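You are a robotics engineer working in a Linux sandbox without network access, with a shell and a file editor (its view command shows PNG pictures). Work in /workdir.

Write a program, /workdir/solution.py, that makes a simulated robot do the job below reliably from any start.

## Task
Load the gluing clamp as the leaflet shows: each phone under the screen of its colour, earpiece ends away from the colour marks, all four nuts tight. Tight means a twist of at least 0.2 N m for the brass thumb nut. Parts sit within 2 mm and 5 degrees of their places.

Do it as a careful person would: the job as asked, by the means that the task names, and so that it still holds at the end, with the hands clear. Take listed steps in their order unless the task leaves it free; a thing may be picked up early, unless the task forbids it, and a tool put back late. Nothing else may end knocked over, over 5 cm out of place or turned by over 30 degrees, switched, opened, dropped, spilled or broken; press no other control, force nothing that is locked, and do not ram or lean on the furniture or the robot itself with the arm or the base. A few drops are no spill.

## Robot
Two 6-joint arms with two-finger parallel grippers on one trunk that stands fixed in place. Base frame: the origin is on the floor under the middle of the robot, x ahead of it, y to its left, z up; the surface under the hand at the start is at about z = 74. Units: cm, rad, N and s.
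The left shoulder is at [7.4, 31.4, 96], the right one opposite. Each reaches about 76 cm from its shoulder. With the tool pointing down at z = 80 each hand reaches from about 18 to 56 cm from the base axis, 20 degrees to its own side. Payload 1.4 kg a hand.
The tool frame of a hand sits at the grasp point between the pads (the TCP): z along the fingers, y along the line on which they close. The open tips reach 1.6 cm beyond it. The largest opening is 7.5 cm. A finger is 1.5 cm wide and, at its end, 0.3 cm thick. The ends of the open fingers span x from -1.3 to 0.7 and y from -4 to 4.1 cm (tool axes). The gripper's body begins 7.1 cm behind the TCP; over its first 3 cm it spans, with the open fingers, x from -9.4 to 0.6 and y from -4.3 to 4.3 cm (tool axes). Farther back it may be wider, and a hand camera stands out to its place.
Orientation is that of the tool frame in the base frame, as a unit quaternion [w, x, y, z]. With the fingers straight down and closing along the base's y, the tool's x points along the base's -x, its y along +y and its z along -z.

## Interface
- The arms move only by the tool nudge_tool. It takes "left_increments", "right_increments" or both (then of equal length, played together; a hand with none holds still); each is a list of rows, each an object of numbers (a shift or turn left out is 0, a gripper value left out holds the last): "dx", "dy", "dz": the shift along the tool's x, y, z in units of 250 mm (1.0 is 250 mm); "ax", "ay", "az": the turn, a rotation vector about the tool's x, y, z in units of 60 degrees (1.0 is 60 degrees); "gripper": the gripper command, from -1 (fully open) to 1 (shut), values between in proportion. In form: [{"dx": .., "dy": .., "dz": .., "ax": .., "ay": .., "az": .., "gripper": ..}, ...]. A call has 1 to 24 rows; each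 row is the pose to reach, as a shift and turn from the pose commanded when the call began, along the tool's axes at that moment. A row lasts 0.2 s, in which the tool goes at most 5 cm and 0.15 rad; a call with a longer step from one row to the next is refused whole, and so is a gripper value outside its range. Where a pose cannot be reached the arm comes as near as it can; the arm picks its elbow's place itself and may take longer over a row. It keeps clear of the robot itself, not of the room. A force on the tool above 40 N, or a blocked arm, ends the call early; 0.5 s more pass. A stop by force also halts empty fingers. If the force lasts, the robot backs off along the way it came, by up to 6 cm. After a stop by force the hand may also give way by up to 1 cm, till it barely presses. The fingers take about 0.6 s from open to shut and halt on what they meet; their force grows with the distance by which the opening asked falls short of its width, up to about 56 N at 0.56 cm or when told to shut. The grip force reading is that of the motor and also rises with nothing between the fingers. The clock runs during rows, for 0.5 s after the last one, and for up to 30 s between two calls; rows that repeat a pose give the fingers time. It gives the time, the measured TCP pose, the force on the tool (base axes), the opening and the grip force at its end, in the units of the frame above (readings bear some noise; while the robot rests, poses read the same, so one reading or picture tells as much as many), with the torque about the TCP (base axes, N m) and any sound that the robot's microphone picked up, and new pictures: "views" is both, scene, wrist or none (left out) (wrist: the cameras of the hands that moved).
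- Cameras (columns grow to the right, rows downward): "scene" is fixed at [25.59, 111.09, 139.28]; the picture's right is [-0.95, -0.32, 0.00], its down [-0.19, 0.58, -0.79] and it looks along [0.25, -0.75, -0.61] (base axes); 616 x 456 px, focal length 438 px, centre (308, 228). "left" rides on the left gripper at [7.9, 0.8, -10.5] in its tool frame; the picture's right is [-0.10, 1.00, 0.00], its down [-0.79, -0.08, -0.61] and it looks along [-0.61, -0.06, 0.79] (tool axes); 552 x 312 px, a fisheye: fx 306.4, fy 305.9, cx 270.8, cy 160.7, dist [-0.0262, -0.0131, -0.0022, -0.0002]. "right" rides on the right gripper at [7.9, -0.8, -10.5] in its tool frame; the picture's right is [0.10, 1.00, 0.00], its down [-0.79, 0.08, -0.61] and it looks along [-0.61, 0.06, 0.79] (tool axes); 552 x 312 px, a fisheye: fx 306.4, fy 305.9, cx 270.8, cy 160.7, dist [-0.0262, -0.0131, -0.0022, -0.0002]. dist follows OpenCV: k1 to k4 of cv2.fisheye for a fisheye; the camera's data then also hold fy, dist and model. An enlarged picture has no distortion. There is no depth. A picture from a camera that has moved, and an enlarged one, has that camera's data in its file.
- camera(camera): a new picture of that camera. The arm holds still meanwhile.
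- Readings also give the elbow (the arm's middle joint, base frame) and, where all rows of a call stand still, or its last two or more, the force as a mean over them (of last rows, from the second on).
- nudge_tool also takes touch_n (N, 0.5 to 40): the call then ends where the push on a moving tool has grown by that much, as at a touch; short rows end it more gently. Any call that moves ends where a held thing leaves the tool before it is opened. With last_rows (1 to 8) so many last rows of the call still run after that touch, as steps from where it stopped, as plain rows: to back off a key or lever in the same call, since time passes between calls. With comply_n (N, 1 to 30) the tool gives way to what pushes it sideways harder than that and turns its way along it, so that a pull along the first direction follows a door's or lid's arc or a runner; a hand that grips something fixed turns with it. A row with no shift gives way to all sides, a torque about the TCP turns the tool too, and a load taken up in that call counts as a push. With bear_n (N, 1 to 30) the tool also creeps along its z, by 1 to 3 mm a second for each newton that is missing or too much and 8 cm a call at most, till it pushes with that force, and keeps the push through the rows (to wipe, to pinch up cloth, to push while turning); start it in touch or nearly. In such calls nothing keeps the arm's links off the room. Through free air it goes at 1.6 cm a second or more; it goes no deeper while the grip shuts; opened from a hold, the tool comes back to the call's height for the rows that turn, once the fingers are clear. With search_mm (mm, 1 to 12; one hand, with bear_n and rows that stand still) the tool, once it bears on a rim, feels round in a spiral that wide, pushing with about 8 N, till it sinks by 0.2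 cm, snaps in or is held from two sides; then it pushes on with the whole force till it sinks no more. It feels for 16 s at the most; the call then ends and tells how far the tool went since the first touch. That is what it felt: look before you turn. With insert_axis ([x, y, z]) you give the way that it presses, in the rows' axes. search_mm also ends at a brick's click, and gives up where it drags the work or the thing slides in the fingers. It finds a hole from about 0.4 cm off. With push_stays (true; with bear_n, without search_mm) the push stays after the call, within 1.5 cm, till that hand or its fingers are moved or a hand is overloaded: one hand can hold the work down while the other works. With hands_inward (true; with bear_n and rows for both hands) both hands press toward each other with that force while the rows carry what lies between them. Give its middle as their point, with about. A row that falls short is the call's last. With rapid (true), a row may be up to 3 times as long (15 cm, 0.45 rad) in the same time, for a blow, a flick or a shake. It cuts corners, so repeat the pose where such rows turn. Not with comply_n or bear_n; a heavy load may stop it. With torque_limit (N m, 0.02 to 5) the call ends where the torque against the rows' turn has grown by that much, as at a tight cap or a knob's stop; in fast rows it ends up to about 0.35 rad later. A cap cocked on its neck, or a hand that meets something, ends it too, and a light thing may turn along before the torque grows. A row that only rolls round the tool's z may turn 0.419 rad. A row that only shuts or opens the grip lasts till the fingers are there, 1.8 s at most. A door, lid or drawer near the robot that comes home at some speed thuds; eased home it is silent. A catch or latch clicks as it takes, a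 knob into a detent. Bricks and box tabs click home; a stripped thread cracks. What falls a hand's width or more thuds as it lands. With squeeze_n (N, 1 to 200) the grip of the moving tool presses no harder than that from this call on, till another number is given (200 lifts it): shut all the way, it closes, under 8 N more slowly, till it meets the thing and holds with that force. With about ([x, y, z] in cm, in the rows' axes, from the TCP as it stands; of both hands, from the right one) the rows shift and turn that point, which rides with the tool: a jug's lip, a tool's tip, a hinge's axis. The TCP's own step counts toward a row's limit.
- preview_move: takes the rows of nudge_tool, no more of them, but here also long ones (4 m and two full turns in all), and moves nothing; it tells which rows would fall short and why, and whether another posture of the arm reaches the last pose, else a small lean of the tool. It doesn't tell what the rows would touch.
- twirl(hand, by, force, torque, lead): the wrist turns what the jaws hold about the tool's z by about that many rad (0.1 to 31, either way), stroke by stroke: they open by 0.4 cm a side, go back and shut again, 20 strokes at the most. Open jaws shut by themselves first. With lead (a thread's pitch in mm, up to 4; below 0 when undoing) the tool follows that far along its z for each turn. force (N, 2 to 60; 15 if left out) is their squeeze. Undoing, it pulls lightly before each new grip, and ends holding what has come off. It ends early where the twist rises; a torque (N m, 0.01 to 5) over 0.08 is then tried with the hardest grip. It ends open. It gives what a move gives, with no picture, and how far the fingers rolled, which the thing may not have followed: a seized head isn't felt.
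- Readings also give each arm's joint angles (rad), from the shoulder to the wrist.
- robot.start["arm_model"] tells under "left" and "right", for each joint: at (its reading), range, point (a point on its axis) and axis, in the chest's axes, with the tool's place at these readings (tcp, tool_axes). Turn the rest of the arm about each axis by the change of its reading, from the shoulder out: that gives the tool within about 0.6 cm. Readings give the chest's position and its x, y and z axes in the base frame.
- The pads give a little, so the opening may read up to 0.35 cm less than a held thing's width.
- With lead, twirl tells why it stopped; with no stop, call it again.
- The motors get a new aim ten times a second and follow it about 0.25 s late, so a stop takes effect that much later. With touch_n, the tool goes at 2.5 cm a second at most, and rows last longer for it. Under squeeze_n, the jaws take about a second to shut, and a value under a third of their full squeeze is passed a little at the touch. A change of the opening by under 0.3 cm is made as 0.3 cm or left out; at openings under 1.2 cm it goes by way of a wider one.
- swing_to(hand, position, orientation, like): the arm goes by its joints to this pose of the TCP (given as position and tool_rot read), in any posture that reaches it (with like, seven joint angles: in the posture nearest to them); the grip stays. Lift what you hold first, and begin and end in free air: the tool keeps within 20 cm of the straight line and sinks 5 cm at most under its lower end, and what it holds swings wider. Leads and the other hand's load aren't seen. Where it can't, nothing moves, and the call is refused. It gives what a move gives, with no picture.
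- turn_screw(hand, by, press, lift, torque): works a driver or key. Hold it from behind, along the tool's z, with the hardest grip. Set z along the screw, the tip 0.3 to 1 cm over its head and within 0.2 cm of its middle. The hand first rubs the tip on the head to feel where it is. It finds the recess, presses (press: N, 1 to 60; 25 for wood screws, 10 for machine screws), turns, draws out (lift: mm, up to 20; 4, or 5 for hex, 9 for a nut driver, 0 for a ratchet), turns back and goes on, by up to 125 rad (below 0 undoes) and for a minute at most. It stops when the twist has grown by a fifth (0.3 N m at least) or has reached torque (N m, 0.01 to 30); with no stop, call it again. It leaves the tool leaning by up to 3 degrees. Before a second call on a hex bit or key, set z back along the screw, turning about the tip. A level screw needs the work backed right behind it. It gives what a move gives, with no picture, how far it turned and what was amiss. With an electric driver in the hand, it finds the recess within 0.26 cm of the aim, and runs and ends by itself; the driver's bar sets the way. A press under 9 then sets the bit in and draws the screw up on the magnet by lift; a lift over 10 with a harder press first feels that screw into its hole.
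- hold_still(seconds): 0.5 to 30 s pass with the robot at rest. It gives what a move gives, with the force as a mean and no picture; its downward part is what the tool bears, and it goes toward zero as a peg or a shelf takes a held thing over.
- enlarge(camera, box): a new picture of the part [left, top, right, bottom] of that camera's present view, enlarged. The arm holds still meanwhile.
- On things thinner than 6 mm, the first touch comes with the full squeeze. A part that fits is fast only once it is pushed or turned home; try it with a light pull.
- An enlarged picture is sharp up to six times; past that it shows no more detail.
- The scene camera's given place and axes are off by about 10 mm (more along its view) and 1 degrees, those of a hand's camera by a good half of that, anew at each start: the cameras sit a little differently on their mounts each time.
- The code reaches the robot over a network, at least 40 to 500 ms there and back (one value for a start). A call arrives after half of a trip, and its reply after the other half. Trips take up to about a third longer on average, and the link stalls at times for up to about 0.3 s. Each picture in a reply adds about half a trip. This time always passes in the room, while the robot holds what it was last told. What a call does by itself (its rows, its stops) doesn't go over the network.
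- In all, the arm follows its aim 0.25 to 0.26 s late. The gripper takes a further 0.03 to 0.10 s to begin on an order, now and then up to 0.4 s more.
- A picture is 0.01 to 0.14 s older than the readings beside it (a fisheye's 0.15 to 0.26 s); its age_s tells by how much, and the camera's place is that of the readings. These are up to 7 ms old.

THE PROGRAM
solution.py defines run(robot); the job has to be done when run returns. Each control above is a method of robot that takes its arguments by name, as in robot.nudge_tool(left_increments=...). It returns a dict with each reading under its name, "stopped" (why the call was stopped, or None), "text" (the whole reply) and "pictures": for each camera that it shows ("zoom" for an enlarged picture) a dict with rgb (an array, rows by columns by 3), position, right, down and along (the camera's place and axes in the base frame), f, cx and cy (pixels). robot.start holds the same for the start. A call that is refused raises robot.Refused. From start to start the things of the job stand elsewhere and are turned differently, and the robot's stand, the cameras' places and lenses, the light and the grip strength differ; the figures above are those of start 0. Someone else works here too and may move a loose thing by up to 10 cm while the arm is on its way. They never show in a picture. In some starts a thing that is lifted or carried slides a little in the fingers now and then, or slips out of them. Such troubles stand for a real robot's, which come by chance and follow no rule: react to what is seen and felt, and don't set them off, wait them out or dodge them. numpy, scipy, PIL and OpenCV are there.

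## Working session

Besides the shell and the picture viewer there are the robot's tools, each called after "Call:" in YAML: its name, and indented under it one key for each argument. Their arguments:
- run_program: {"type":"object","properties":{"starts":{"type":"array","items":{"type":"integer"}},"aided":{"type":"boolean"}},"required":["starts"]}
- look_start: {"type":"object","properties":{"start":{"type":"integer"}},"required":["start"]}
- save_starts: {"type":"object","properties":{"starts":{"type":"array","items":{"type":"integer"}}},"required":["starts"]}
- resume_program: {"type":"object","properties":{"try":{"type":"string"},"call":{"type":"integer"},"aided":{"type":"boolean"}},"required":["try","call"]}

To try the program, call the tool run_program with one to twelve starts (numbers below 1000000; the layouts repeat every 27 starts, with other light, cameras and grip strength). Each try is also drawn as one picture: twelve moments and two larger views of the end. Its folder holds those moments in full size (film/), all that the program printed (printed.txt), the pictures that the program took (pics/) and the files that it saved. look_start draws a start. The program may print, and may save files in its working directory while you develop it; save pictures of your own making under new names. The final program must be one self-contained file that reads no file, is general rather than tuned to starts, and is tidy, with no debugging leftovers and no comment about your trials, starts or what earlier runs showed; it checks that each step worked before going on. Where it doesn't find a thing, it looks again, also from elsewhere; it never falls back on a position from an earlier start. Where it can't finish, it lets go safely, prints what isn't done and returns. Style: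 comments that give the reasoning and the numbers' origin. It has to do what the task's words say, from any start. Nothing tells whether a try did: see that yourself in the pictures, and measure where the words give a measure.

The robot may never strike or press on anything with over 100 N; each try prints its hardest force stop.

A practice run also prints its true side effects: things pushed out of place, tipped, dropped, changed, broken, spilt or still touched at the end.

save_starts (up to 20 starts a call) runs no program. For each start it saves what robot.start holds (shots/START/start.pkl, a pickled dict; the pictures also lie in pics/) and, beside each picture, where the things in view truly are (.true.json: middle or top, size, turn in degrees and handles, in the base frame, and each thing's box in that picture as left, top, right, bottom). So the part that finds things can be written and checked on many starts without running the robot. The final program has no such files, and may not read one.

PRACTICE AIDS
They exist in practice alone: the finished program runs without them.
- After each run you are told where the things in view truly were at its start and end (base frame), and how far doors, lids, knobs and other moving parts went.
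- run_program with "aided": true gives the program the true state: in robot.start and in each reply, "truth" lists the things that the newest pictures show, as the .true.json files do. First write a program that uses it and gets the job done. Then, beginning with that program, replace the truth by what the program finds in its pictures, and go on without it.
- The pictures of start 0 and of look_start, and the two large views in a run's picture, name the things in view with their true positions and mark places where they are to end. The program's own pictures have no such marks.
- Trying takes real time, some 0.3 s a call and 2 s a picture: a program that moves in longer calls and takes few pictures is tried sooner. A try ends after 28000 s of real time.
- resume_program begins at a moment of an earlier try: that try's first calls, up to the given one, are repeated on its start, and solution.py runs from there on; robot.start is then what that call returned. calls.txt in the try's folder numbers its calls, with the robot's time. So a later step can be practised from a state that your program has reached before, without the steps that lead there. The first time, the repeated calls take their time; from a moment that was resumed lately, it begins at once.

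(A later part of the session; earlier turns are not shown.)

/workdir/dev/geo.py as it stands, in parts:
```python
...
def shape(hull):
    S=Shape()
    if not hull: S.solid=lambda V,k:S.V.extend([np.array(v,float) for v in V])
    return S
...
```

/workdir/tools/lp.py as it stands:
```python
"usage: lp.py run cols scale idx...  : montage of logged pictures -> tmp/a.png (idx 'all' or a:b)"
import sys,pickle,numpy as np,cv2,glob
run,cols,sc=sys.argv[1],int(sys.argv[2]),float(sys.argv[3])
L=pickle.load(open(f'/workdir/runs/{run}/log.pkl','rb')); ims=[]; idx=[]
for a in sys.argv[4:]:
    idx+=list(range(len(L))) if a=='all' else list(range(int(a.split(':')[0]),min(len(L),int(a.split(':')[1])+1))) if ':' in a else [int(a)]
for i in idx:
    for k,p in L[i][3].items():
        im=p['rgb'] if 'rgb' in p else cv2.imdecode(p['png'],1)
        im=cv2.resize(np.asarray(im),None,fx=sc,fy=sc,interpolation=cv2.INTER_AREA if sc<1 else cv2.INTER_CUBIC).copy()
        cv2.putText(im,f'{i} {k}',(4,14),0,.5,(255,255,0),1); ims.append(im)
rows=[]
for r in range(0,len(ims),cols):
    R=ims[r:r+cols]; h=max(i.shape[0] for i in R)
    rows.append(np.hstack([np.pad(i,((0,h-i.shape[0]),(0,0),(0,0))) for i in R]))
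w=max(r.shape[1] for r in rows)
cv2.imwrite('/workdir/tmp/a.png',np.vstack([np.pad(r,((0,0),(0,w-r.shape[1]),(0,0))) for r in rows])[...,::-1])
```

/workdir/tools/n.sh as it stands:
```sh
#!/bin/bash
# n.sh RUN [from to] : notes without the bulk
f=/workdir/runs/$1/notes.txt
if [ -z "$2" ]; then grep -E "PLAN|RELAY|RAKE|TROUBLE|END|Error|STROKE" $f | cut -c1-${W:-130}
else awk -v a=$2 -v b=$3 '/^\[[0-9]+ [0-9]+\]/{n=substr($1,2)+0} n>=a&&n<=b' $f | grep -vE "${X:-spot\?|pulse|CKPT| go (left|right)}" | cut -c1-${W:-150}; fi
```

```bash
cd /workdir; cat src/40_kin.py; sed -n 1,151p src/10_geom.py | grep -n "^def \|^class \|    def " ; cat tmp/plan.py
```

```text
# ---------------------------------------------------------------- the arms

def camera_pose(data):
    return pose(data['position'], rot(rotvec(np.array([data['right'], data['down'], data['along']]).T)))


class Chain:
    """An arm's kinematics: a swivel, three pitch joints in one plane, a wrist yaw and a roll."""

    def __init__(self, start, side):
        model = start['arm_model'][side]
        self.used = [i for i, axis in enumerate(model['axis']) if norm(np.array(axis)) > 0.5]
        # One arm counts its swivel, wrist yaw and roll the other way round.
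        mirror = -np.sign(model['axis'][0][2])
        self.sense = np.array([mirror, 1, 1, 1, mirror, mirror])
        q, points = self.angles(model['at']), np.array(model['point'])[self.used] + start['chest position']
        self.low, self.high = np.sort([self.angles(end) for end in np.array(model['range']).T], axis=0)
        self.base = points[0] * (1, 1, 0)
        R = self.axes(q)
        # The wrist centre is where the roll axis meets that of the wrist yaw.
        points[4] = points[5] + R[:, 2] * ((points[4] - points[5]) @ R[:, 2])
        plane = apply(turn(z=q[0]), points[1:5] - self.base) @ (1j, 0, 1)
        # In the arm's plane, as complex numbers (up + i outward), each link at pitch 0.
        self.shoulder, self.links = plane[0], np.diff(plane) / np.exp(1j * np.cumsum(q[1:4]))
        self.hand = (np.array(model['tcp']) + start['chest position'] - points[4]) @ R * (1, 0, 1)

    def angles(self, reading):
        middle = np.array([0, 0, 0, 0, np.pi / 2, 0])
        return middle + self.sense * (np.array(reading)[self.used] - middle)

    @staticmethod
    def axes(q):
        return rot((0, 0, -q[0])) @ rot((0, q[1:4].sum(), 0)) @ rot((np.pi / 2 - q[4], 0, 0)) @ rot((0, 0, -q[5]))

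    def pivots(self, q):
        return self.shoulder + np.r_[0, np.cumsum(self.links * np.exp(1j * np.cumsum(q[1:4])))]

    def forward(self, q):
        wrist, R = self.pivots(q)[-1], self.axes(q)
        return pose(self.base + (wrist.imag * np.cos(q[0]), -wrist.imag * np.sin(q[0]), wrist.real) + R @ self.hand, R)

    def inverse(self, T):
        """The joint angles with the elbow up; too far a pose gives a straight elbow."""
        x, y, z = T[:3, 3] - T[:3, :3] @ self.hand - self.base
        swivel = -np.arctan2(y, x)
        R = rot((0, 0, swivel)) @ T[:3, :3]
        pitch = np.pi + np.arctan2(-R[0, 2], -R[2, 2])
        yaw, roll = np.pi / 2 + np.arcsin(R[1, 2]), -np.arctan2(R[1, 0], R[1, 1])
        span = z + 1j * np.hypot(x, y) - self.shoulder - self.links[2] * np.exp(1j * pitch)
        a, b = np.abs(self.links[:2])
        bend = np.arccos(np.clip((abs(span) ** 2 - a * a - b * b) / (2 * a * b), -1, 1))
        elbow = bend - np.angle(self.links[1] / self.links[0])
        shoulder = np.angle(span / (self.links[0] + self.links[1] * np.exp(1j * elbow)))
        return np.array([swivel, shoulder, elbow, pitch - shoulder - elbow, yaw, roll])

    def jacobian(self, q):
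        T = self.forward(q)
        return np.array([gap(T, self.forward(q + d)) for d in 1e-4 * np.eye(6)]).T / 1e-4
16:def rot(vector):
20:def rotvec(R):
24:def pose(p=(0, 0, 0), R=np.eye(3)):
30:def shift(x=0.0, y=0.0, z=0.0):
34:def turn(x=0.0, y=0.0, z=0.0):
38:def flat(x, y, z, yaw=0.0):
42:def lifted(T, height):
46:def inv(T):
50:def apply(T, points):
54:def gap(A, B):
59:def moved(T, d):
63:def heading(T):
67:def slope(T):
71:def wrap(angle, period=2 * np.pi):
75:def norm(v):
79:def unit(v):
83:def ramp(x, zero, one):
87:def grid(u0, u1, v0, v1, step):
93:def frame(a, b, width, step):
99:def circle(radius, n=24, centre=(0, 0)):
104:def prism(outline, z0, z1):
111:def rounded(a, b, r=0.0):
116:class Solid:
119:    def __init__(self, vertices, tint=None, room=np.inf):
129:    def outline(self, eye):
135:    def creases(self, eye):
142:    def hides(self, eye, points, margin, far=1.0):
149:    def clearance(self, points):
exec(open('tmp/ck.py').read())
np.set_printoptions(precision=1,floatmode='fixed')
def ckpt(*a): pass
class R: pass
class M(Job):
    def approach(s,*a): return True
    def take(s,arm,t,hold):
        if t.shape.kind=='screen' and not any(norm((t.T-T)[:2,3])<3 for T in s.stands): s.stands.append(t.T)
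    def put(s,arm,t,end,seat):
        t.seat=seat; t.T=s.bed.T@seat
    def draw_bed(s): s.move_bed(s.bed.T@flat(-3.8,-.3,0,8*DEG)); print('  drawn')
    def tighten(s): pass
    def set_down(s,arm,t,spot): t.T=spot
    def push(s,arm,t,way,end): t.T=t.T@end
    def look_at(s,t): pass
    def lose(s,t): print('  look',t.shape.name)
    def inspect(s): pass
    def look_at(s,t): pass
    def search(s,*a): print('search')
    def recover(s): raise SystemExit
def truth(n):
    T={}
    for c in ['scene','left','right']:
        for t in json.load(open(f'shots/{n}/pics/000_{c}.true.json'))['things']: T[(t['name'],tuple(t['centre']))]=t
    return list(T.values())
def mock(n):
    r=R(); r.start=pickle.load(open(f'shots/{n}/start.pkl','rb')); J=M(r)
    for t in truth(n):
        w=t['name'].split(); col=[c for c in COLOURS if c in w]
        sh=BED if 'bed' in w else PHONE[col[0]] if 'phone' in w else SCREEN[col[0]] if 'screen' in w else PAD if 'pad' in w else PLATEN if 'platen' in w else BAR if 'bar' in w else NUT if 'nut' in w else None
        if sh is None: continue
        yaw=(t['yaw']+90+90*(sh is BAR))*DEG
        th=Thing(sh,flat(*t['centre'][:2],74+sh.top,yaw))
        if sh is NUT: th.T=shift(z=-.4)@th.T@turn(z=-yaw)@turn(y=-.8)
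        if sh is BED: J.bed=th
        else: J.things.append(th)
    bx,by=J.bed.T[:2,3]
    while sum(t.shape is NUT for t in J.things)<4:
        th=Thing(NUT,flat(bx-J.random.uniform(21,25),by+J.random.uniform(-20,20),75.8))
        if J.clear(th,th.T,1.5): J.things.append(th)
    return J
if __name__=='__main__':
  quiet='q' in sys.argv
  _n=note
  def note(*a):
    if not(quiet and (a[0]=='PLAN' and a[7]<30 and a[9]<3 or a[0]=='direct cost')): _n(*a,' %.0fs'%(time.time()-t0))
  for n in [a for a in sys.argv[1:] if a!='q']:
    J=mock(n); print('== start',n,J.bed.T[:2,3],[(t.shape.name,t.T[:2,3],round(heading(t.T)/DEG)) for t in J.things if t.shape is BAR],[s.name for s in J.missing(COUNT)]); t0=time.time()
    try: J.work()
    except SystemExit: print('FAILED')
    else:
      for t in J.things:
        if t.shape is NUT: J.stroke(t,3.0)
```

```bash
cd /workdir; W=150 X="pulse|CKPT|INSPECT| go " tools/n.sh 027_start3 519 575 | head -70; echo; W=150 X="pulse|CKPT|INSPECT| go " tools/n.sh 027_start5 268 275; echo;  W=150 X="pulse|CKPT|INSPECT| go " tools/n.sh 027_start8 264 272
```

```text
[519 983]   spot? platen 0.06 0.09 1.00 7 [ 0.15  0.19  0.02  0.00 -0.00 -0.01]
[519 983]   spot? platen 0.14 0.17 1.00 17 [ 0.56 -0.23  0.18  0.00 -0.00 -0.00]
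[519 983]   spot? platen 1.00 0.91 0.95 112 [ 3.60  1.05  0.16  0.00  0.01 -0.00]
[519 983]   spot? platen 0.58 0.55 0.96 65 [ 4.53 -0.90  0.02  0.00  0.00 -0.01]
[519 983]   spot? platen 0.56 0.61 0.92 63 [ 2.89  2.97  0.03  0.00 -0.00 -0.01]
[519 983]   spot platen 1.00 0.91 0.95 112 [ 3.60  1.05  0.16  0.00  0.01 -0.00]
[519 983] TROUBLE the platen does not slide
[522 992]   bed 0.92 497 [-0.05 -0.21 -0.05 -0.00  0.00 -0.00] [0.01 0.01 0.02]
[522 992] direct cost 5.32
[522 992] PLAN platen [ 57.66 -12.56  74.81] to [ 0.00 -8.40  2.52] hold [ 5.32 -0.00  0.69] 39.00 roll 0.29
[524 1000]   spot? platen 0.47 0.46 1.00 58 [-0.19  0.20  0.19 -0.00  0.01 -0.03]
[524 1000]   spot? platen 1.00 0.48 1.00 124 [-0.53  0.50  0.20 -0.02 -0.00  0.03]
[524 1000]   spot? platen 0.79 0.58 1.00 116 [-0.74  0.96  0.22 -0.03 -0.02  0.04]
[524 1000]   spot? platen 0.43 0.48 1.00 63 [-2.05  3.78  0.18 -0.01 -0.01  0.03]
[524 1000]   spot? platen 1.00 0.48 1.00 124 [-0.53  0.49  0.19 -0.02 -0.01  0.03]
[524 1000]   spot platen 1.00 0.48 1.00 124 [-0.53  0.50  0.20 -0.02 -0.00  0.03]
[525 1004] hop [-0.09  0.27 -0.03 -0.04  0.05  0.04] [ 0.02  0.12 -0.26] [-0.09 -0.34 -1.10  0.60 -0.24 -0.16] [0.38 1.52 0.91 0.96 0.76 0.85]
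[526 1004]   spot? platen 0.46 0.05 0.99 75 [ 0.10 -0.31 -0.17 -0.02 -0.01  0.01]
[526 1004]   spot? platen 0.89 0.07 0.98 146 [ 0.25  0.38  0.03 -0.00 -0.00  0.01]
[526 1004]   spot? platen 0.59 0.22 0.99 100 [-0.08  1.01  0.07 -0.01 -0.02  0.00]
[526 1004] TROUBLE the platen does not lie between the fingers as planned
[530 1012]   bed 0.93 494 [ 0.03  0.20 -0.06  0.00  0.00  0.00] [0.01 0.01 0.02]
[530 1012] direct cost 4.99
[530 1012] PLAN platen [ 57.13 -12.07  75.01] to [ 0.00 -8.40  2.52] hold [ 3.82 -0.00  0.69] 39.00 roll 0.29
[532 1020]   spot? platen 0.88 0.60 1.00 129 [ 0.00  0.01 -0.01  0.00 -0.00  0.00]
[532 1020]   spot? platen 0.88 0.60 1.00 129 [ 0.00  0.01 -0.01 -0.00 -0.00  0.00]
[532 1020]   spot? platen 0.78 0.69 1.00 114 [-0.19  0.44  0.01 -0.02 -0.02  0.01]
[532 1020]   spot? platen 0.38 0.54 1.00 56 [-1.55  3.35 -0.03  0.01 -0.01  0.00]
[532 1020]   spot? platen 0.88 0.60 1.00 129 [ 0.00  0.01 -0.01  0.00 -0.00  0.00]
[532 1020]   spot platen 0.88 0.60 1.00 129 [ 0.00  0.01 -0.01  0.00 -0.00  0.00]
[533 1024] hop [ 0.07 -0.69  1.86 -0.87  0.16 -0.13] [-0.22  0.12 -0.25] [-0.14 -0.05 -1.50  0.92 -0.23 -0.08] [0.39 1.60 0.90 0.93 0.80 0.83]
[534 1024]   spot? platen 0.22 0.17 0.99 38 [ 0.02 -0.01 -0.06  0.00  0.00  0.00]
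[534 1024]   spot? platen 0.88 0.22 0.97 157 [ 0.22  0.41 -0.04 -0.00  0.00  0.01]
[534 1024]   spot? platen 0.63 0.37 0.97 116 [-0.15  1.12 -0.03  0.01 -0.03  0.01]
[534 1024]   spot platen 0.88 0.22 0.97 157 [ 0.22  0.41 -0.04 -0.00  0.00  0.01]
[535 1028] hop [-0.09  0.32  0.58 -0.45 -0.11  0.08] [-0.13  0.17 -0.62] [-0.09 -0.21 -1.50  1.00 -0.17 -0.12] [0.38 1.56 0.83 0.87 0.79 0.84]
[536 1032] hop [ 0.06  0.70 -0.62  0.76  0.14  0.21] [-0.23  0.11 -0.51] [-0.12 -0.56 -1.19  0.62 -0.24 -0.22] [0.39 1.47 0.91 0.97 0.80 0.87]
[537 1035] hop [ 0.06 -0.58  0.86 -0.45  0.17 -0.08] [-0.02  0.00  0.16] [-0.15 -0.27 -1.50  0.85 -0.32 -0.18] [0.40 1.54 0.81 0.91 0.83 0.86]
[538 1037] lower 2.06 4.58 [-0.58  0.21 -1.80  0.02  0.03 -0.00] [-7.1, 5.3, 3.6]
[539 1037]   spot? platen 0.87 0.00 0.93 153 [-0.07 -0.07  0.02  0.00  0.00  0.00]
[539 1037]   spot? platen 0.87 0.00 0.93 153 [-0.07 -0.07  0.02  0.00  0.00  0.00]
[539 1037] TROUBLE the platen does not lie between the fingers as planned
[543 1047]   bed 0.93 499 [ 0.02  0.18 -0.09  0.00  0.00  0.01] [0.01 0.01 0.02]
[543 1047] direct cost 6.49
[543 1047] PLAN platen [ 57.35 -11.65  74.96] to [ 0.00 -8.40  2.52] hold [ 4.82 -0.00  0.69] 39.00 roll 0.29
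[545 1055]   spot? platen 0.44 0.46 1.00 55 [-0.18  0.42  0.18 -0.01 -0.00 -0.01]
[545 1055]   spot? platen 1.00 0.43 1.00 124 [-0.21 -0.43  0.05  0.00  0.00 -0.01]
[545 1055]   spot? platen 0.88 0.53 1.00 109 [-0.44  0.09  0.10 -0.01 -0.02  0.00]
[545 1055]   spot? platen 0.40 0.47 1.00 58 [-1.75  2.89  0.04  0.01 -0.01 -0.01]
[545 1055]   spot? platen 1.00 0.43 1.00 124 [-0.21 -0.43  0.05  0.00 -0.00 -0.01]
[545 1055]   spot platen 1.00 0.43 1.00 124 [-0.21 -0.43  0.05  0.00 -0.00 -0.01]
[546 1059] hop [-0.01  0.36 -0.16  0.37  0.00  0.13] [-0.15  0.10 -0.35] [-0.13 -0.56 -1.22  0.46 -0.24 -0.24] [0.39 1.47 0.93 1.01 0.85 0.88]
[547 1059]   spot? platen 0.45 0.15 0.99 76 [ 0.07 -0.09 -0.11 -0.01 -0.00  0.01]
[547 1059]   spot? platen 0.88 0.14 0.97 148 [ 0.25  0.41  0.03 -0.00 -0.00  0.01]
[547 1059]   spot? platen 0.59 0.24 0.97 103 [-0.10  1.04  0.06  0.01 -0.03  0.01]
[547 1059]   spot platen 0.88 0.14 0.97 148 [ 0.25  0.41  0.03 -0.00 -0.00  0.01]
[548 1063] hop [ 0.02 -0.36  0.38 -0.44  0.04 -0.14] [ 0.09 -0.07  0.23] [-0.14 -0.38 -1.41  0.68 -0.26 -0.17] [0.40 1.51 0.88 0.96 0.85 0.86]
[550 1066] lower 2.27 4.74 [-0.53  0.32 -2.02  0.02  0.03 -0.00] [-6.8, 5.2, 2.7]
[551 1066]   spot? platen 0.87 -0.13 0.93 147 [-0.08 -0.01 -0.03  0.00  0.00  0.00]
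[551 1066]   spot? platen 0.87 -0.13 0.93 147 [-0.08 -0.01 -0.03  0.00  0.00  0.00]
[551 1066] TROUBLE the platen does not lie between the fingers as planned
[555 1076]   bed 0.93 497 [ 0.02  0.16 -0.08  0.00  0.00  0.00] [0.01 0.01 0.02]
[555 1076] direct cost 8.27
[555 1076] PLAN platen [ 57.40 -11.67  75.04] to [ 0.00 -8.40  2.52] hold [ 3.82 -0.00  0.69] 39.00 roll 0.29
[557 1085]   spot? platen 0.41 0.41 1.00 60 [ 0.11 -0.15  0.01  0.00  0.00  0.00]
[557 1085]   spot? platen 0.90 0.49 1.00 132 [-0.26 -0.37 -0.01  0.00  0.00 -0.01]
[557 1085]   spot? platen 0.81 0.58 1.00 118 [-0.47  0.06  0.03 -0.01 -0.02 -0.00]
[557 1085]   spot? platen 0.41 0.49 1.00 60 [-1.79  2.90 -0.02  0.01 -0.01 -0.01]
[557 1085]   spot? platen 0.90 0.49 1.00 132 [-0.26 -0.37 -0.01  0.00  0.00 -0.01]
[557 1085]   spot platen 0.90 0.49 1.00 132 [-0.26 -0.37 -0.01  0.00  0.00 -0.01]

[270 574]   spot? pad 0.92 1.00 0.92 169 [-0.00  0.05  0.05  0.00 -0.00 -0.00]
[270 574]   spot? pad 0.89 1.00 0.92 162 [-0.00  0.05  0.05  0.00 -0.00 -0.00]
[270 574]   spot? pad 0.89 1.00 0.92 162 [-0.00  0.05  0.05  0.00 -0.00 -0.00]
[270 574]   spot pad 0.92 1.00 0.92 169 [-0.00  0.05  0.05  0.00 -0.00 -0.00]
[270 574]   bed 0.71 235 [ 0.03  0.03  0.02  0.00 -0.00  0.00] [0.01 0.00 0.01]
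[270 574]   free 0.92 0.91 [-0.02  0.01  0.02  0.07 -0.07 -0.19]
[270 574] CHECK pad [-0.01  0.01  0.01  0.00 -0.07 -0.18]
[271 577] direct cost 0.00
[271 577] PLAN pad [50.20 43.94 75.05] to [0.00 0.00 1.72] hold [-1.15  0.00  1.00] 0.00 roll 0.29
[273 581]   spot? pad 1.00 1.00 1.00 137 [-0.06  0.24 -0.06  0.01  0.00  0.01]
[273 581]   spot? pad 1.00 1.00 1.00 137 [-0.06  0.24 -0.05  0.01  0.00  0.01]
[273 581]   spot? pad 1.00 1.00 1.00 137 [-0.06  0.24 -0.05  0.01  0.00  0.01]
[273 581]   spot? pad 0.55 0.69 1.00 65 [ 1.37  0.21 -0.04  0.01 -0.00  0.01]
[273 581]   spot? pad 0.58 0.59 0.93 56 [-2.64  0.30 -0.04  0.01 -0.00  0.01]
[273 581]   spot pad 1.00 1.00 1.00 137 [-0.06  0.24 -0.06  0.01  0.00  0.01]
[274 586] hop [-0.17 -0.19  0.12  0.05 -0.22 -0.17] [-0.05  0.08  0.10] [-0.02 -0.08 -0.69  0.18 -0.02  0.07] [0.42 1.61 0.82 0.65 0.71 0.76]
[275 586]   spot? pad 0.02 -0.22 0.97 4 [-0.01  0.08  0.00 -0.00  0.00  0.01]
[275 586]   spot? pad 0.01 -0.21 0.97 2 [-0.06  0.07 -0.00 -0.00 -0.00  0.00]
[275 586] TROUBLE the pad does not lie between the fingers as planned

[265 522]   spot? pad 0.99 1.00 0.99 136 [-0.18  0.19 -0.09 -0.01  0.00  0.00]
[265 522]   spot? pad 0.99 1.00 0.99 136 [-0.18  0.19 -0.09 -0.01  0.00  0.00]
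[265 522]   spot? pad 0.99 1.00 0.99 136 [-0.18  0.19 -0.09 -0.01  0.00  0.00]
[265 522]   spot? pad 0.45 0.66 1.00 62 [ 1.65  0.19 -0.09 -0.01  0.01  0.00]
[265 522]   spot pad 0.99 1.00 0.99 136 [-0.18  0.19 -0.09 -0.01  0.00  0.00]
[266 526] hop [ 0.05  0.16 -0.19 -0.01  0.12 -0.23] [ 0.05  0.02 -0.05] [ 0.01 -0.64  0.22 -0.36  0.13  0.04] [0.35 1.53 0.92 0.88 0.67 0.70]
[267 526]   spot? pad 0.99 0.98 0.97 190 [-0.03  0.02 -0.01  0.00 -0.00  0.00]
[267 526]   spot? pad 0.99 0.98 0.97 190 [-0.03  0.02 -0.01  0.00 -0.00  0.00]
[267 526]   spot? pad 0.99 0.98 0.97 190 [-0.03  0.02 -0.01  0.00 -0.00  0.00]
[267 526]   spot pad 0.99 0.98 0.97 190 [-0.03  0.02 -0.01  0.00 -0.00  0.00]
[271 532] lower 1.96 4.43 [-0.69 -0.22 -1.92 -0.01  0.04 -0.00] [-6.1, -0.7, 1.6]
[272 532]   spot? pad 0.01 0.07 0.92 2 [ 0.04  0.03  0.00  0.00  0.00 -0.00]
[272 532]   spot? pad 0.25 0.20 0.91 49 [-0.08 -0.11  0.00  0.00  0.00  0.15]
[272 532]   spot? pad 0.37 0.48 0.89 75 [-2.02 -0.41  0.01  0.00  0.00  0.15]
[272 532] TROUBLE the pad does not lie between the fingers as planned
```

```bash
cd /workdir; timeout 100 python3 tools/lp.py 027_start3 3 0.6 524 526 539; cp tmp/a.png tmp/b1.png; timeout 100 python3 tools/lp.py 027_start5 3 0.6 273 275 279;  cp tmp/a.png tmp/b2.png; timeout 100 python3 tools/lp.py 027_start8 3 0.6 265 267 272; cp tmp/a.png tmp/b3.png; python3 -c "
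import cv2,numpy as np
I=[cv2.imread(f'tmp/b{i}.png') for i in (1,2,3)]; w=max(i.shape[1] for i in I)
cv2.imwrite('tmp/a.png',np.vstack([np.pad(i,((0,0),(0,w-i.shape[1]),(0,0))) for i in I]))"; W=150 X="spot\?|pulse|CKPT|INSPECT| go " tools/n.sh 027_start5 275 290;  W=150 X="spot\?|pulse|CKPT|INSPECT| go " tools/n.sh 027_start8 272 285
```

```text
[275 586] TROUBLE the pad does not lie between the fingers as planned
[279 594]   bed 0.92 479 [-0.13 -0.21 -0.01  0.00  0.00 -0.00] [0.01 0.01 0.02]
[279 594] direct cost 0.78
[279 594] PLAN pad [50.14 44.18 74.99] to [0.00 0.00 1.72] hold [-2.15  0.00  0.97] 16.00 roll 0.29
[281 599]   spot pad 0.92 1.00 0.73 98 [-4.69  5.05  0.08 -0.00 -0.00  0.01]
[281 599] direct cost 0.00
[281 599] PLAN pad [45.45 49.23 75.07] to [0.00 0.00 1.72] hold [-1.15  0.00  1.00] 0.00 roll 0.29
[283 603]   spot pad 0.99 1.00 1.00 136 [-0.14  0.14 -0.02  0.01  0.00 -0.00]
[284 607] hop [-0.00 -0.11 -0.03 -0.15 -0.12 -0.17] [0.12 0.03 0.08] [-0.01 -0.11 -0.55  0.27  0.04  0.15] [0.42 1.60 0.84 0.63 0.69 0.74]
[285 607]   spot pad 0.99 1.00 0.96 169 [ 0.06 -0.08  0.01 -0.00 -0.00  0.00]
[287 611] lower 2.00 4.67 [-0.95 -0.41 -2.03 -0.02  0.05  0.00] [-1.3, -0.6, 3.6]
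[288 611]   spot pad 0.99 1.00 0.91 181 [ 0.01 -0.07  0.00  0.00  0.00 -0.00]
[288 611] before grip 180.00 [-0.21 -0.02 -0.08 -0.00  0.01 -0.00]
[290 615] gripped 5.04 6.30 [-0.19  0.01 -0.05 -0.00  0.01 -0.00]
[272 532] TROUBLE the pad does not lie between the fingers as planned
[276 540]   bed 0.91 518 [-0.04  0.03 -0.13  0.00  0.00  0.00] [0.01 0.01 0.02]
[276 540] direct cost 1.20
[276 540] PLAN pad [58.84 54.97 75.17] to [0.00 8.40 1.72] hold [-0.54  0.00  0.85] 29.00 roll 0.21
[278 545]   spot pad 1.00 1.00 0.92 96 [-0.20  0.22 -0.17  0.00  0.00  0.00]
[279 549] hop [ 0.03  0.06  0.52 -0.01  0.25 -0.10] [-0.26 -0.08 -0.35] [-0.07 -0.69 -0.03 -0.38  0.01  0.04] [0.34 1.52 0.85 0.87 0.70 0.67]
[280 549]   spot pad 1.00 0.96 0.94 189 [-0.01  0.01  0.03 -0.00 -0.00  0.00]
[285 557] lower 1.65 4.09 [-0.51 -0.21 -1.62 -0.01  0.02 -0.00] [-2.7, -1.4, 3.0]
```

View /workdir/tmp/a.png

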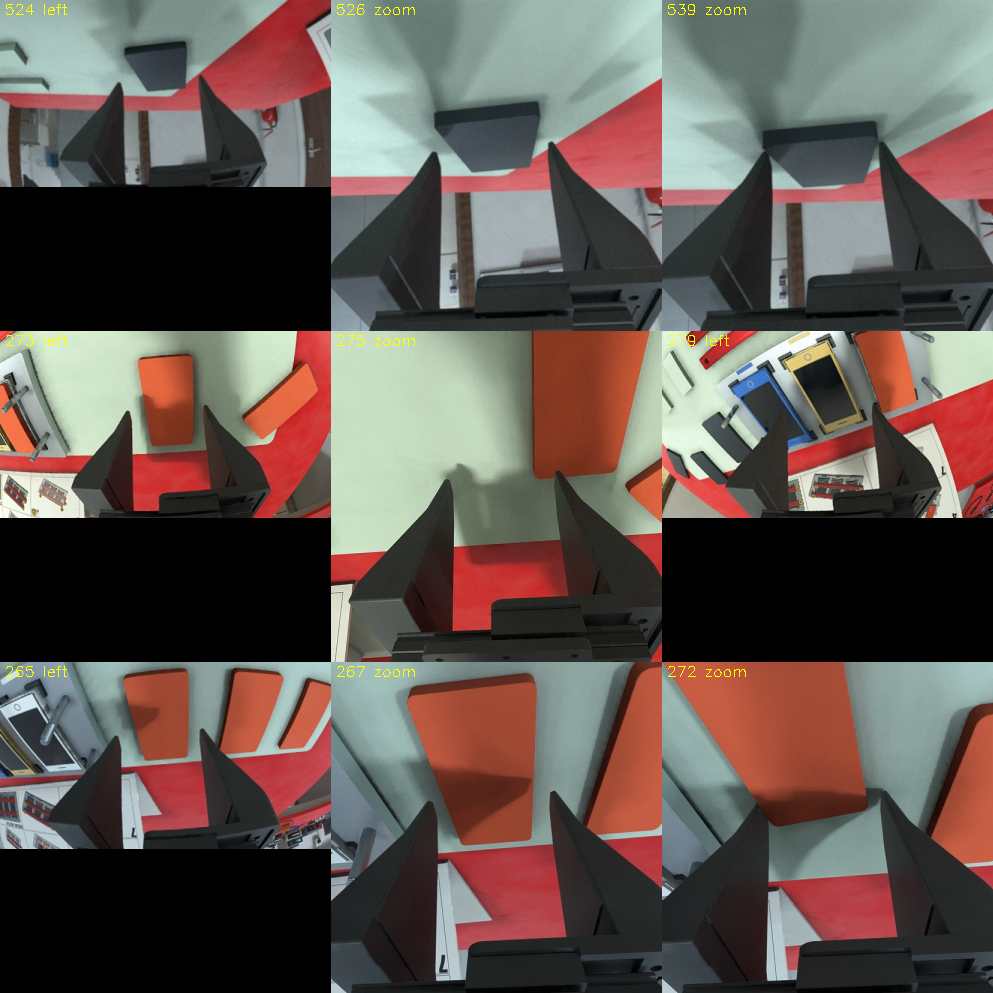

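```bash
cd /workdir; W=210 X="pulse|CKPT|INSPECT|spot\?" tools/n.sh 027_start2 883 915; echo; W=150 X="pulse|CKPT|INSPECT| go " tools/n.sh 027_start2 950 962; for a in "3 975 985" "6 972 982" "10 970 980"; do set -- $a; echo == $1; W=150 X="pulse|CKPT|INSPECT| go |spot\?" tools/n.sh 027_start$1 $2 $3; done
```

```text
[883 1505] go left [0.40 1.05 0.73 0.83 1.56 0.03] miss [ 0.06 -1.09  1.08 -1.12  0.04 -0.06] [ 0.17 -0.12  0.59]
[883 1505] direct cost 0.04
[883 1505] PLAN nut [31.50 39.48 75.38] to [-3.60 13.30  5.70] hold [ 0.15 -0.55  0.70] 8.00 roll 0.00
[885 1513] go left [-0.72  0.09  2.70 -0.05  1.22  1.14] miss [-0.26 -0.30  0.33 -0.88  0.18  0.01] [0.06 0.26 0.07]
[886 1513]   spot nut 0.95 1.00 0.96 124 [-0.01 -0.02  0.21  0.16 -0.05  0.10]
[887 1517] hop [ 0.41 -1.28  0.04  0.74  0.59  0.27] [0.12 0.03 0.35] [-0.19 -0.55 -0.04 -0.71 -0.17  0.06] [0.37 1.52 1.06 1.12 0.76 0.82]
[890 1520]   spot nut 0.96 0.96 0.83 109 [ 0.05 -0.21  0.13 -0.02 -0.00 -0.01]
[894 1525] lower 2.61 7.26 [-0.43 -0.31 -1.01 -0.03  0.02 -0.00] [-13.0, 0.3, 24.9]
[895 1525]   spot nut 0.91 0.92 0.82 91 [-0.26 -0.23 -0.25 -0.07 -0.22 -0.04]
[896 1527] TROUBLE the left arm stopped: stopped in row 2 (left hand): the force on the tool passed its limit at 58 N (the readings are from after the stop); the commanded pose is now the measured one
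[899 1532] go left [-0.64 -0.20  2.77 -0.10  1.34  1.30] miss [-0.08 -0.95  0.21 -0.52 -0.01  0.17] [0.16 0.16 0.43]
[901 1538] go left [0.20 0.85 1.07 1.00 1.57 0.02] miss [-0.23 -0.35  0.48 -0.58  0.00 -0.02] [0.11 0.17 0.06]
[902 1538]   bed 0.82 278 [-0.03 -0.08  0.03  0.01  0.00 -0.01] [0.01 0.01 0.02]
[902 1538] direct cost 0.44
[902 1538] PLAN nut [31.59  5.35 75.06] to [-3.60 13.30  5.70] hold [0.55 0.15 0.70] 8.00 roll 0.00
[904 1548] go left [ 1.05  0.33  2.50 -0.12  1.93 -1.86] miss [-0.02  0.44  0.35 -0.84 -0.20  0.05] [-0.07  0.06 -0.27]
[905 1548]   spot nut 0.93 1.00 1.00 120 [-0.19 -0.21  0.51  0.08  0.08  0.05]
[906 1553] hop [-0.34 -0.49  0.17 -0.04 -0.37 -0.08] [0.11 0.05 0.17] [ 0.04 -0.13 -0.39 -0.21  0.02  0.11] [0.34 1.53 1.06 1.07 0.71 0.81]
[907 1553]   spot nut 0.90 0.94 0.73 81 [ 0.10  0.14 -0.06 -0.00  0.01 -0.00]
[911 1559] lower 2.64 6.20 [-0.76  1.30 -2.70  0.07  0.04  0.00] [-0.9, 1.6, 3.6]
[912 1559]   spot nut 0.90 0.84 0.99 114 [-0.00  0.02  0.12  0.01 -0.01  0.01]
[912 1559] before grip 172.00 [-0.09  0.08  0.00 -0.01 -0.01 -0.00]
[914 1563] gripped 2.50 16.20 [-0.05  0.01  0.06 -0.01 -0.01 -0.00]
[915 1565] go left [ 1.04  0.42  2.35  0.08  1.92 -1.80] miss [-0.21  0.12 -0.28 -0.15 -0.02 -0.16] [ 0.20 -0.11  0.05]

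[954 1632]   spot? nut 0.61 0.87 0.39 22 [-0.21 -0.28 -0.42 -0.35  0.65 -0.17]
[954 1632]   spot? nut 0.71 0.81 0.53 34 [-0.36 -0.53 -0.25 -0.18  0.12 -0.12]
[954 1632]   spot? nut 0.65 0.84 0.55 35 [-0.45 -0.54 -0.38 -0.03  0.06  0.08]
[954 1632]   spot nut 0.88 0.81 0.54 43 [-0.38 -0.66  0.06 -0.08  0.08 -0.11]
[955 1636] hop [-0.45 -0.08 -0.22  0.22 -0.24 -0.69] [-0.00  0.19  0.07] [ 0.06 -0.12 -0.17  0.57 -0.02  0.05] [0.34 1.55 1.03 0.84 0.72 0.82]
[959 1642] lower 1.96 6.19 [-1.03 -0.91 -1.79 -0.05  0.06 -0.00] [-3.2, 1.0, 8.0]
[960 1642]   spot? nut 0.30 0.00 1.00 35 [ 0.33  0.07 -0.22  0.23  1.49  0.05]
[960 1642]   spot? nut 0.28 0.00 1.00 33 [ 0.33  0.08 -0.24  0.24  1.49  0.06]
[960 1642] TROUBLE the nut does not lie between the fingers as planned
== 3
[975 1830]   spot nut 0.89 0.88 0.87 93 [-0.06  0.02  0.07 -0.01 -0.00 -0.00]
[977 1834] lower 2.14 6.00 [-1.06 -1.00 -2.11 -0.06  0.06  0.00] [-1.0, -1.5, 4.6]
[978 1834]   spot nut 0.91 0.89 0.94 109 [-0.52 -0.59 -0.13  0.39 -0.34  0.07]
[978 1834] before grip 157.00 [ 0.67  0.79  0.63 -0.39  0.34 -0.06]
[980 1839] gripped 2.35 16.70 [ 0.67  0.80  0.65 -0.39  0.34 -0.06]
[982 1841]   held 0.50 0.75 40 [-0.14  0.26 -0.14 -0.05  0.22  0.10] [0.02 0.12 0.11]
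[982 1841] carry at 84.45
[985 1851]   held 0.44 0.77 35 [-0.04  0.01  0.01 -0.01 -0.00  0.00] [0.11 0.02 0.14]
[985 1851] TROUBLE the nut is not made out in the fingers
== 6
[973 1700]   spot nut 0.95 0.98 1.00 122 [ 0.03 -0.17 -0.05  0.04 -0.02  0.01]
[974 1705] hop [-0.06 -0.39 -0.09  0.47 -0.06  0.10] [0.01 0.01 0.13] [ 0.15 -0.02 -0.08 -0.70  0.27  0.05] [0.41 1.61 0.85 0.89 0.70 0.73]
[975 1705]   spot nut 0.99 0.93 0.96 118 [-0.14  0.00  0.05 -0.01  0.00 -0.00]
[977 1708] lower 2.34 6.53 [-1.60 -0.33 -2.26 -0.02  0.09  0.00] [-2.0, -1.1, 5.2]
[978 1708]   spot nut 0.95 0.78 0.95 120 [-0.67 -0.33 -0.09  0.17 -0.53 -0.01]
[978 1708] before grip 157.00 [ 0.93  0.30  0.71 -0.16  0.53  0.01]
[980 1712] gripped 2.50 19.60 [ 0.93  0.30  0.73 -0.16  0.53  0.01]
[982 1714]   held 0.42 0.58 44 [-0.07  0.11  0.13 -0.02  0.02 -0.00] [0.06 0.12 0.07]
[982 1714] TROUBLE the nut is not made out in the fingers
== 10
[977 1718]   held 0.58 0.36 40 [ 0.17 -0.47  0.24 -0.08 -0.00  0.00] [0.19 0.08 0.12]
[977 1718]   bed 0.95 87 [ 0.04  0.13 -0.07  0.00 -0.00  0.00] [0.09 0.03 0.10]
[977 1718] miss [ 0.36 -0.67  1.40 -4.35 -1.34 -0.20]
[978 1721] lower 2.20 4.76 [-0.40  0.11 -1.74  0.01  0.03 -0.00] [-0.3, 0.2, 2.5]
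[979 1726] wiggle 0.60 [ 0.35 -0.10 -0.19 -0.23 -0.76  0.07]
[980 1726]   held 0.49 0.49 35 [-0.05  0.04  0.01  0.00  0.02 -0.00] [0.17 0.07 0.12]
[980 1726] TROUBLE the nut is not made out in the fingers
```

```bash
cd /workdir; timeout 100 python3 tools/ov.py 027_start2 5 0.5 886 890 895 954 960; cp tmp/a.png tmp/b1.png; timeout 100 python3 tools/ov.py 027_start3 5 0.5 975 978 982 985;  cp tmp/a.png tmp/b2.png; timeout 100 python3 tools/ov.py 027_start6 5 0.5 973 975 978 982; cp tmp/a.png tmp/b3.png; timeout 100 python3 tools/ov.py 027_start10 5 0.5 955:980; cp tmp/a.png tmp/b4.png; python3 -c "
import cv2,numpy as np
I=[cv2.imread(f'tmp/b{i}.png') for i in (1,2,3,4)]; w=max(i.shape[1] for i in I)
cv2.imwrite('tmp/a.png',np.vstack([np.pad(i,((0,0),(0,w-i.shape[1]),(0,0))) for i in I]))"; W=150 X="pulse|CKPT|INSPECT| go |spot\?" tools/n.sh 027_start10 948 977;  W=150 X="pulse|CKPT|INSPECT| go |spot\?" tools/n.sh 027_start2 945 954; grep -h "PLAN nut" runs/027_start{3,6}/notes.txt
```

```text
[948 1673]   held 0.55 0.30 37 [ 0.25 -1.07 -0.17  0.10  0.04 -0.00] [0.17 0.07 0.14]
[948 1673]   bed 0.92 54 [-0.07  0.08 -0.05  0.00  0.00 -0.00] [0.11 0.05 0.17]
[948 1673] miss [ 0.99 -1.44 -0.71  4.64  1.36  0.26]
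[950 1676]   held 0.54 0.36 38 [-0.07  0.08  0.11 -0.24 -0.02  0.01] [0.15 0.07 0.13]
[950 1676]   bed 0.90 82 [ 0.15  0.00  0.15 -0.00 -0.00  0.00] [0.09 0.03 0.11]
[950 1676] miss [ 0.55 -1.21  1.14 -9.26  0.27  0.75]
[951 1680] hop [ 0.13  0.15 -0.16 -0.04 -0.01  0.14] [ 0.00 -0.14 -0.06] [-0.07 -0.55 -0.49 -0.00  0.04 -0.03] [0.40 1.47 0.94 0.85 0.68 0.91]
[956 1689] hop [-0.28 -0.02 -0.39  0.18 -0.29 -0.25] [0.16 0.14 0.18] [ 0.07 -0.54 -0.30 -0.09  0.18  0.09] [0.36 1.47 0.98 0.87 0.64 0.88]
[959 1691]   held 0.54 0.32 38 [ 0.02  0.01 -0.13  0.12  0.03 -0.00] [0.15 0.05 0.13]
[959 1691]   bed 0.99 108 [-0.05  0.05  0.06  0.00  0.00  0.00] [0.03 0.02 0.06]
[959 1691] miss [ 0.40 -0.23  1.06  5.04  0.45 -0.56]
[960 1695] hop [-0.06 -0.38  0.55 -0.33 -0.08 -0.03] [-0.03  0.05  0.07] [ 0.10 -0.35 -0.57  0.08  0.22  0.11] [0.36 1.52 0.92 0.83 0.63 0.88]
[968 1705]   held 0.54 0.92 47 [-0.20  0.48 -0.17  0.10  0.02  0.00] [0.11 0.04 0.09]
[968 1705]   bed 0.96 75 [-0.11 -0.11 -0.06 -0.00  0.00 -0.00] [0.08 0.03 0.10]
[968 1705] miss [ 0.29  0.53  1.14  6.03 -0.96  0.34]
[969 1709] hop [0.12 0.06 0.05 0.16 0.34 0.25] [-0.11  0.01 -0.09] [ 0.04 -0.38 -0.60 -0.00  0.05 -0.02] [0.37 1.51 0.91 0.85 0.67 0.91]
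[977 1718]   held 0.58 0.36 40 [ 0.17 -0.47  0.24 -0.08 -0.00  0.00] [0.19 0.08 0.12]
[977 1718]   bed 0.95 87 [ 0.04  0.13 -0.07  0.00 -0.00  0.00] [0.09 0.03 0.10]
[977 1718] miss [ 0.36 -0.67  1.40 -4.35 -1.34 -0.20]
[945 1615]   spot nut 0.95 0.88 0.95 117 [ 0.06  0.26  0.12 -0.00 -0.00 -0.00]
[946 1620] hop [ 0.21 -0.18  0.60 -1.98  0.19  0.51] [0.19 0.09 0.43] [-0.09 -0.44 -0.26  0.19  0.06 -0.16] [0.38 1.47 1.01 0.93 0.70 0.88]
[947 1623] hop [ 0.18 -0.07  0.10 -1.20  0.30  0.32] [0.24 0.19 0.29] [-0.19 -0.41 -0.31  0.59 -0.10 -0.32] [0.40 1.47 0.99 0.83 0.74 0.92]
[948 1626] hop [-0.04 -0.50 -0.07 -0.19  0.10 -0.07] [0.18 0.20 0.27] [-0.16 -0.16 -0.28  0.68 -0.14 -0.29] [0.39 1.54 1.00 0.81 0.75 0.91]
[954 1632]   spot nut 0.88 0.81 0.54 43 [-0.38 -0.66  0.06 -0.08  0.08 -0.11]
[923 1736] PLAN nut [30.98  5.82 75.64] to [ 3.60 13.30  5.70] hold [-0.57  0.00  0.70] 8.00 roll 0.00
[964 1801] PLAN nut [26.60 39.64 75.19] to [  3.60 -13.30   5.70] hold [-0.23 -0.84  0.62] 23.00 roll 0.00
[966 1806] PLAN nut [26.38 49.26 75.30] to [  3.60 -13.30   5.70] hold [-0.87  0.00  0.62] 23.00 roll 0.00
[969 1816] PLAN nut [26.15 49.48 75.79] to [  3.60 -13.30   5.70] hold [ 0.44 -0.76  0.62] 23.00 roll 0.00
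[998 1884] PLAN nut [26.18 48.53 75.56] to [  3.60 -13.30   5.70] hold [ 0.23 -0.84  0.62] 23.00 roll 0.00
[1039 1950] PLAN nut [26.54 39.61 75.72] to [-3.60 13.30  5.70] hold [-0.20 -0.35  0.70] 0.00 roll 0.00
[1091 2042] PLAN nut [38.08 20.37 75.96] to [ -3.60 -13.30   5.70] hold [-0.57  0.00  0.70] 8.00 roll 0.00
[870 1541] PLAN nut [35.23 17.85 75.58] to [ 3.60 13.30  5.70] hold [-0.87  0.00  0.62] 23.00 roll 0.00
[908 1597] PLAN nut [34.69  7.98 75.50] to [  3.60 -13.30   5.70] hold [0.54 0.93 0.48] 34.00 roll 0.00
[941 1648] PLAN nut [32.70 -5.71 75.62] to [-3.60 13.30  5.70] hold [-0.57  0.00  0.70] 8.00 roll 0.00
[969 1691] PLAN nut [32.35 38.01 75.43] to [ -3.60 -13.30   5.70] hold [-0.76 -0.44  0.62] 23.00 roll 0.00
[971 1695] PLAN nut [32.42 38.12 75.68] to [ -3.60 -13.30   5.70] hold [-0.23 -0.84  0.62] 23.00 roll 0.00
[993 1736] PLAN nut [31.82 38.15 75.55] to [ -3.60 -13.30   5.70] hold [-0.44  0.76  0.62] 23.00 roll 0.00
```

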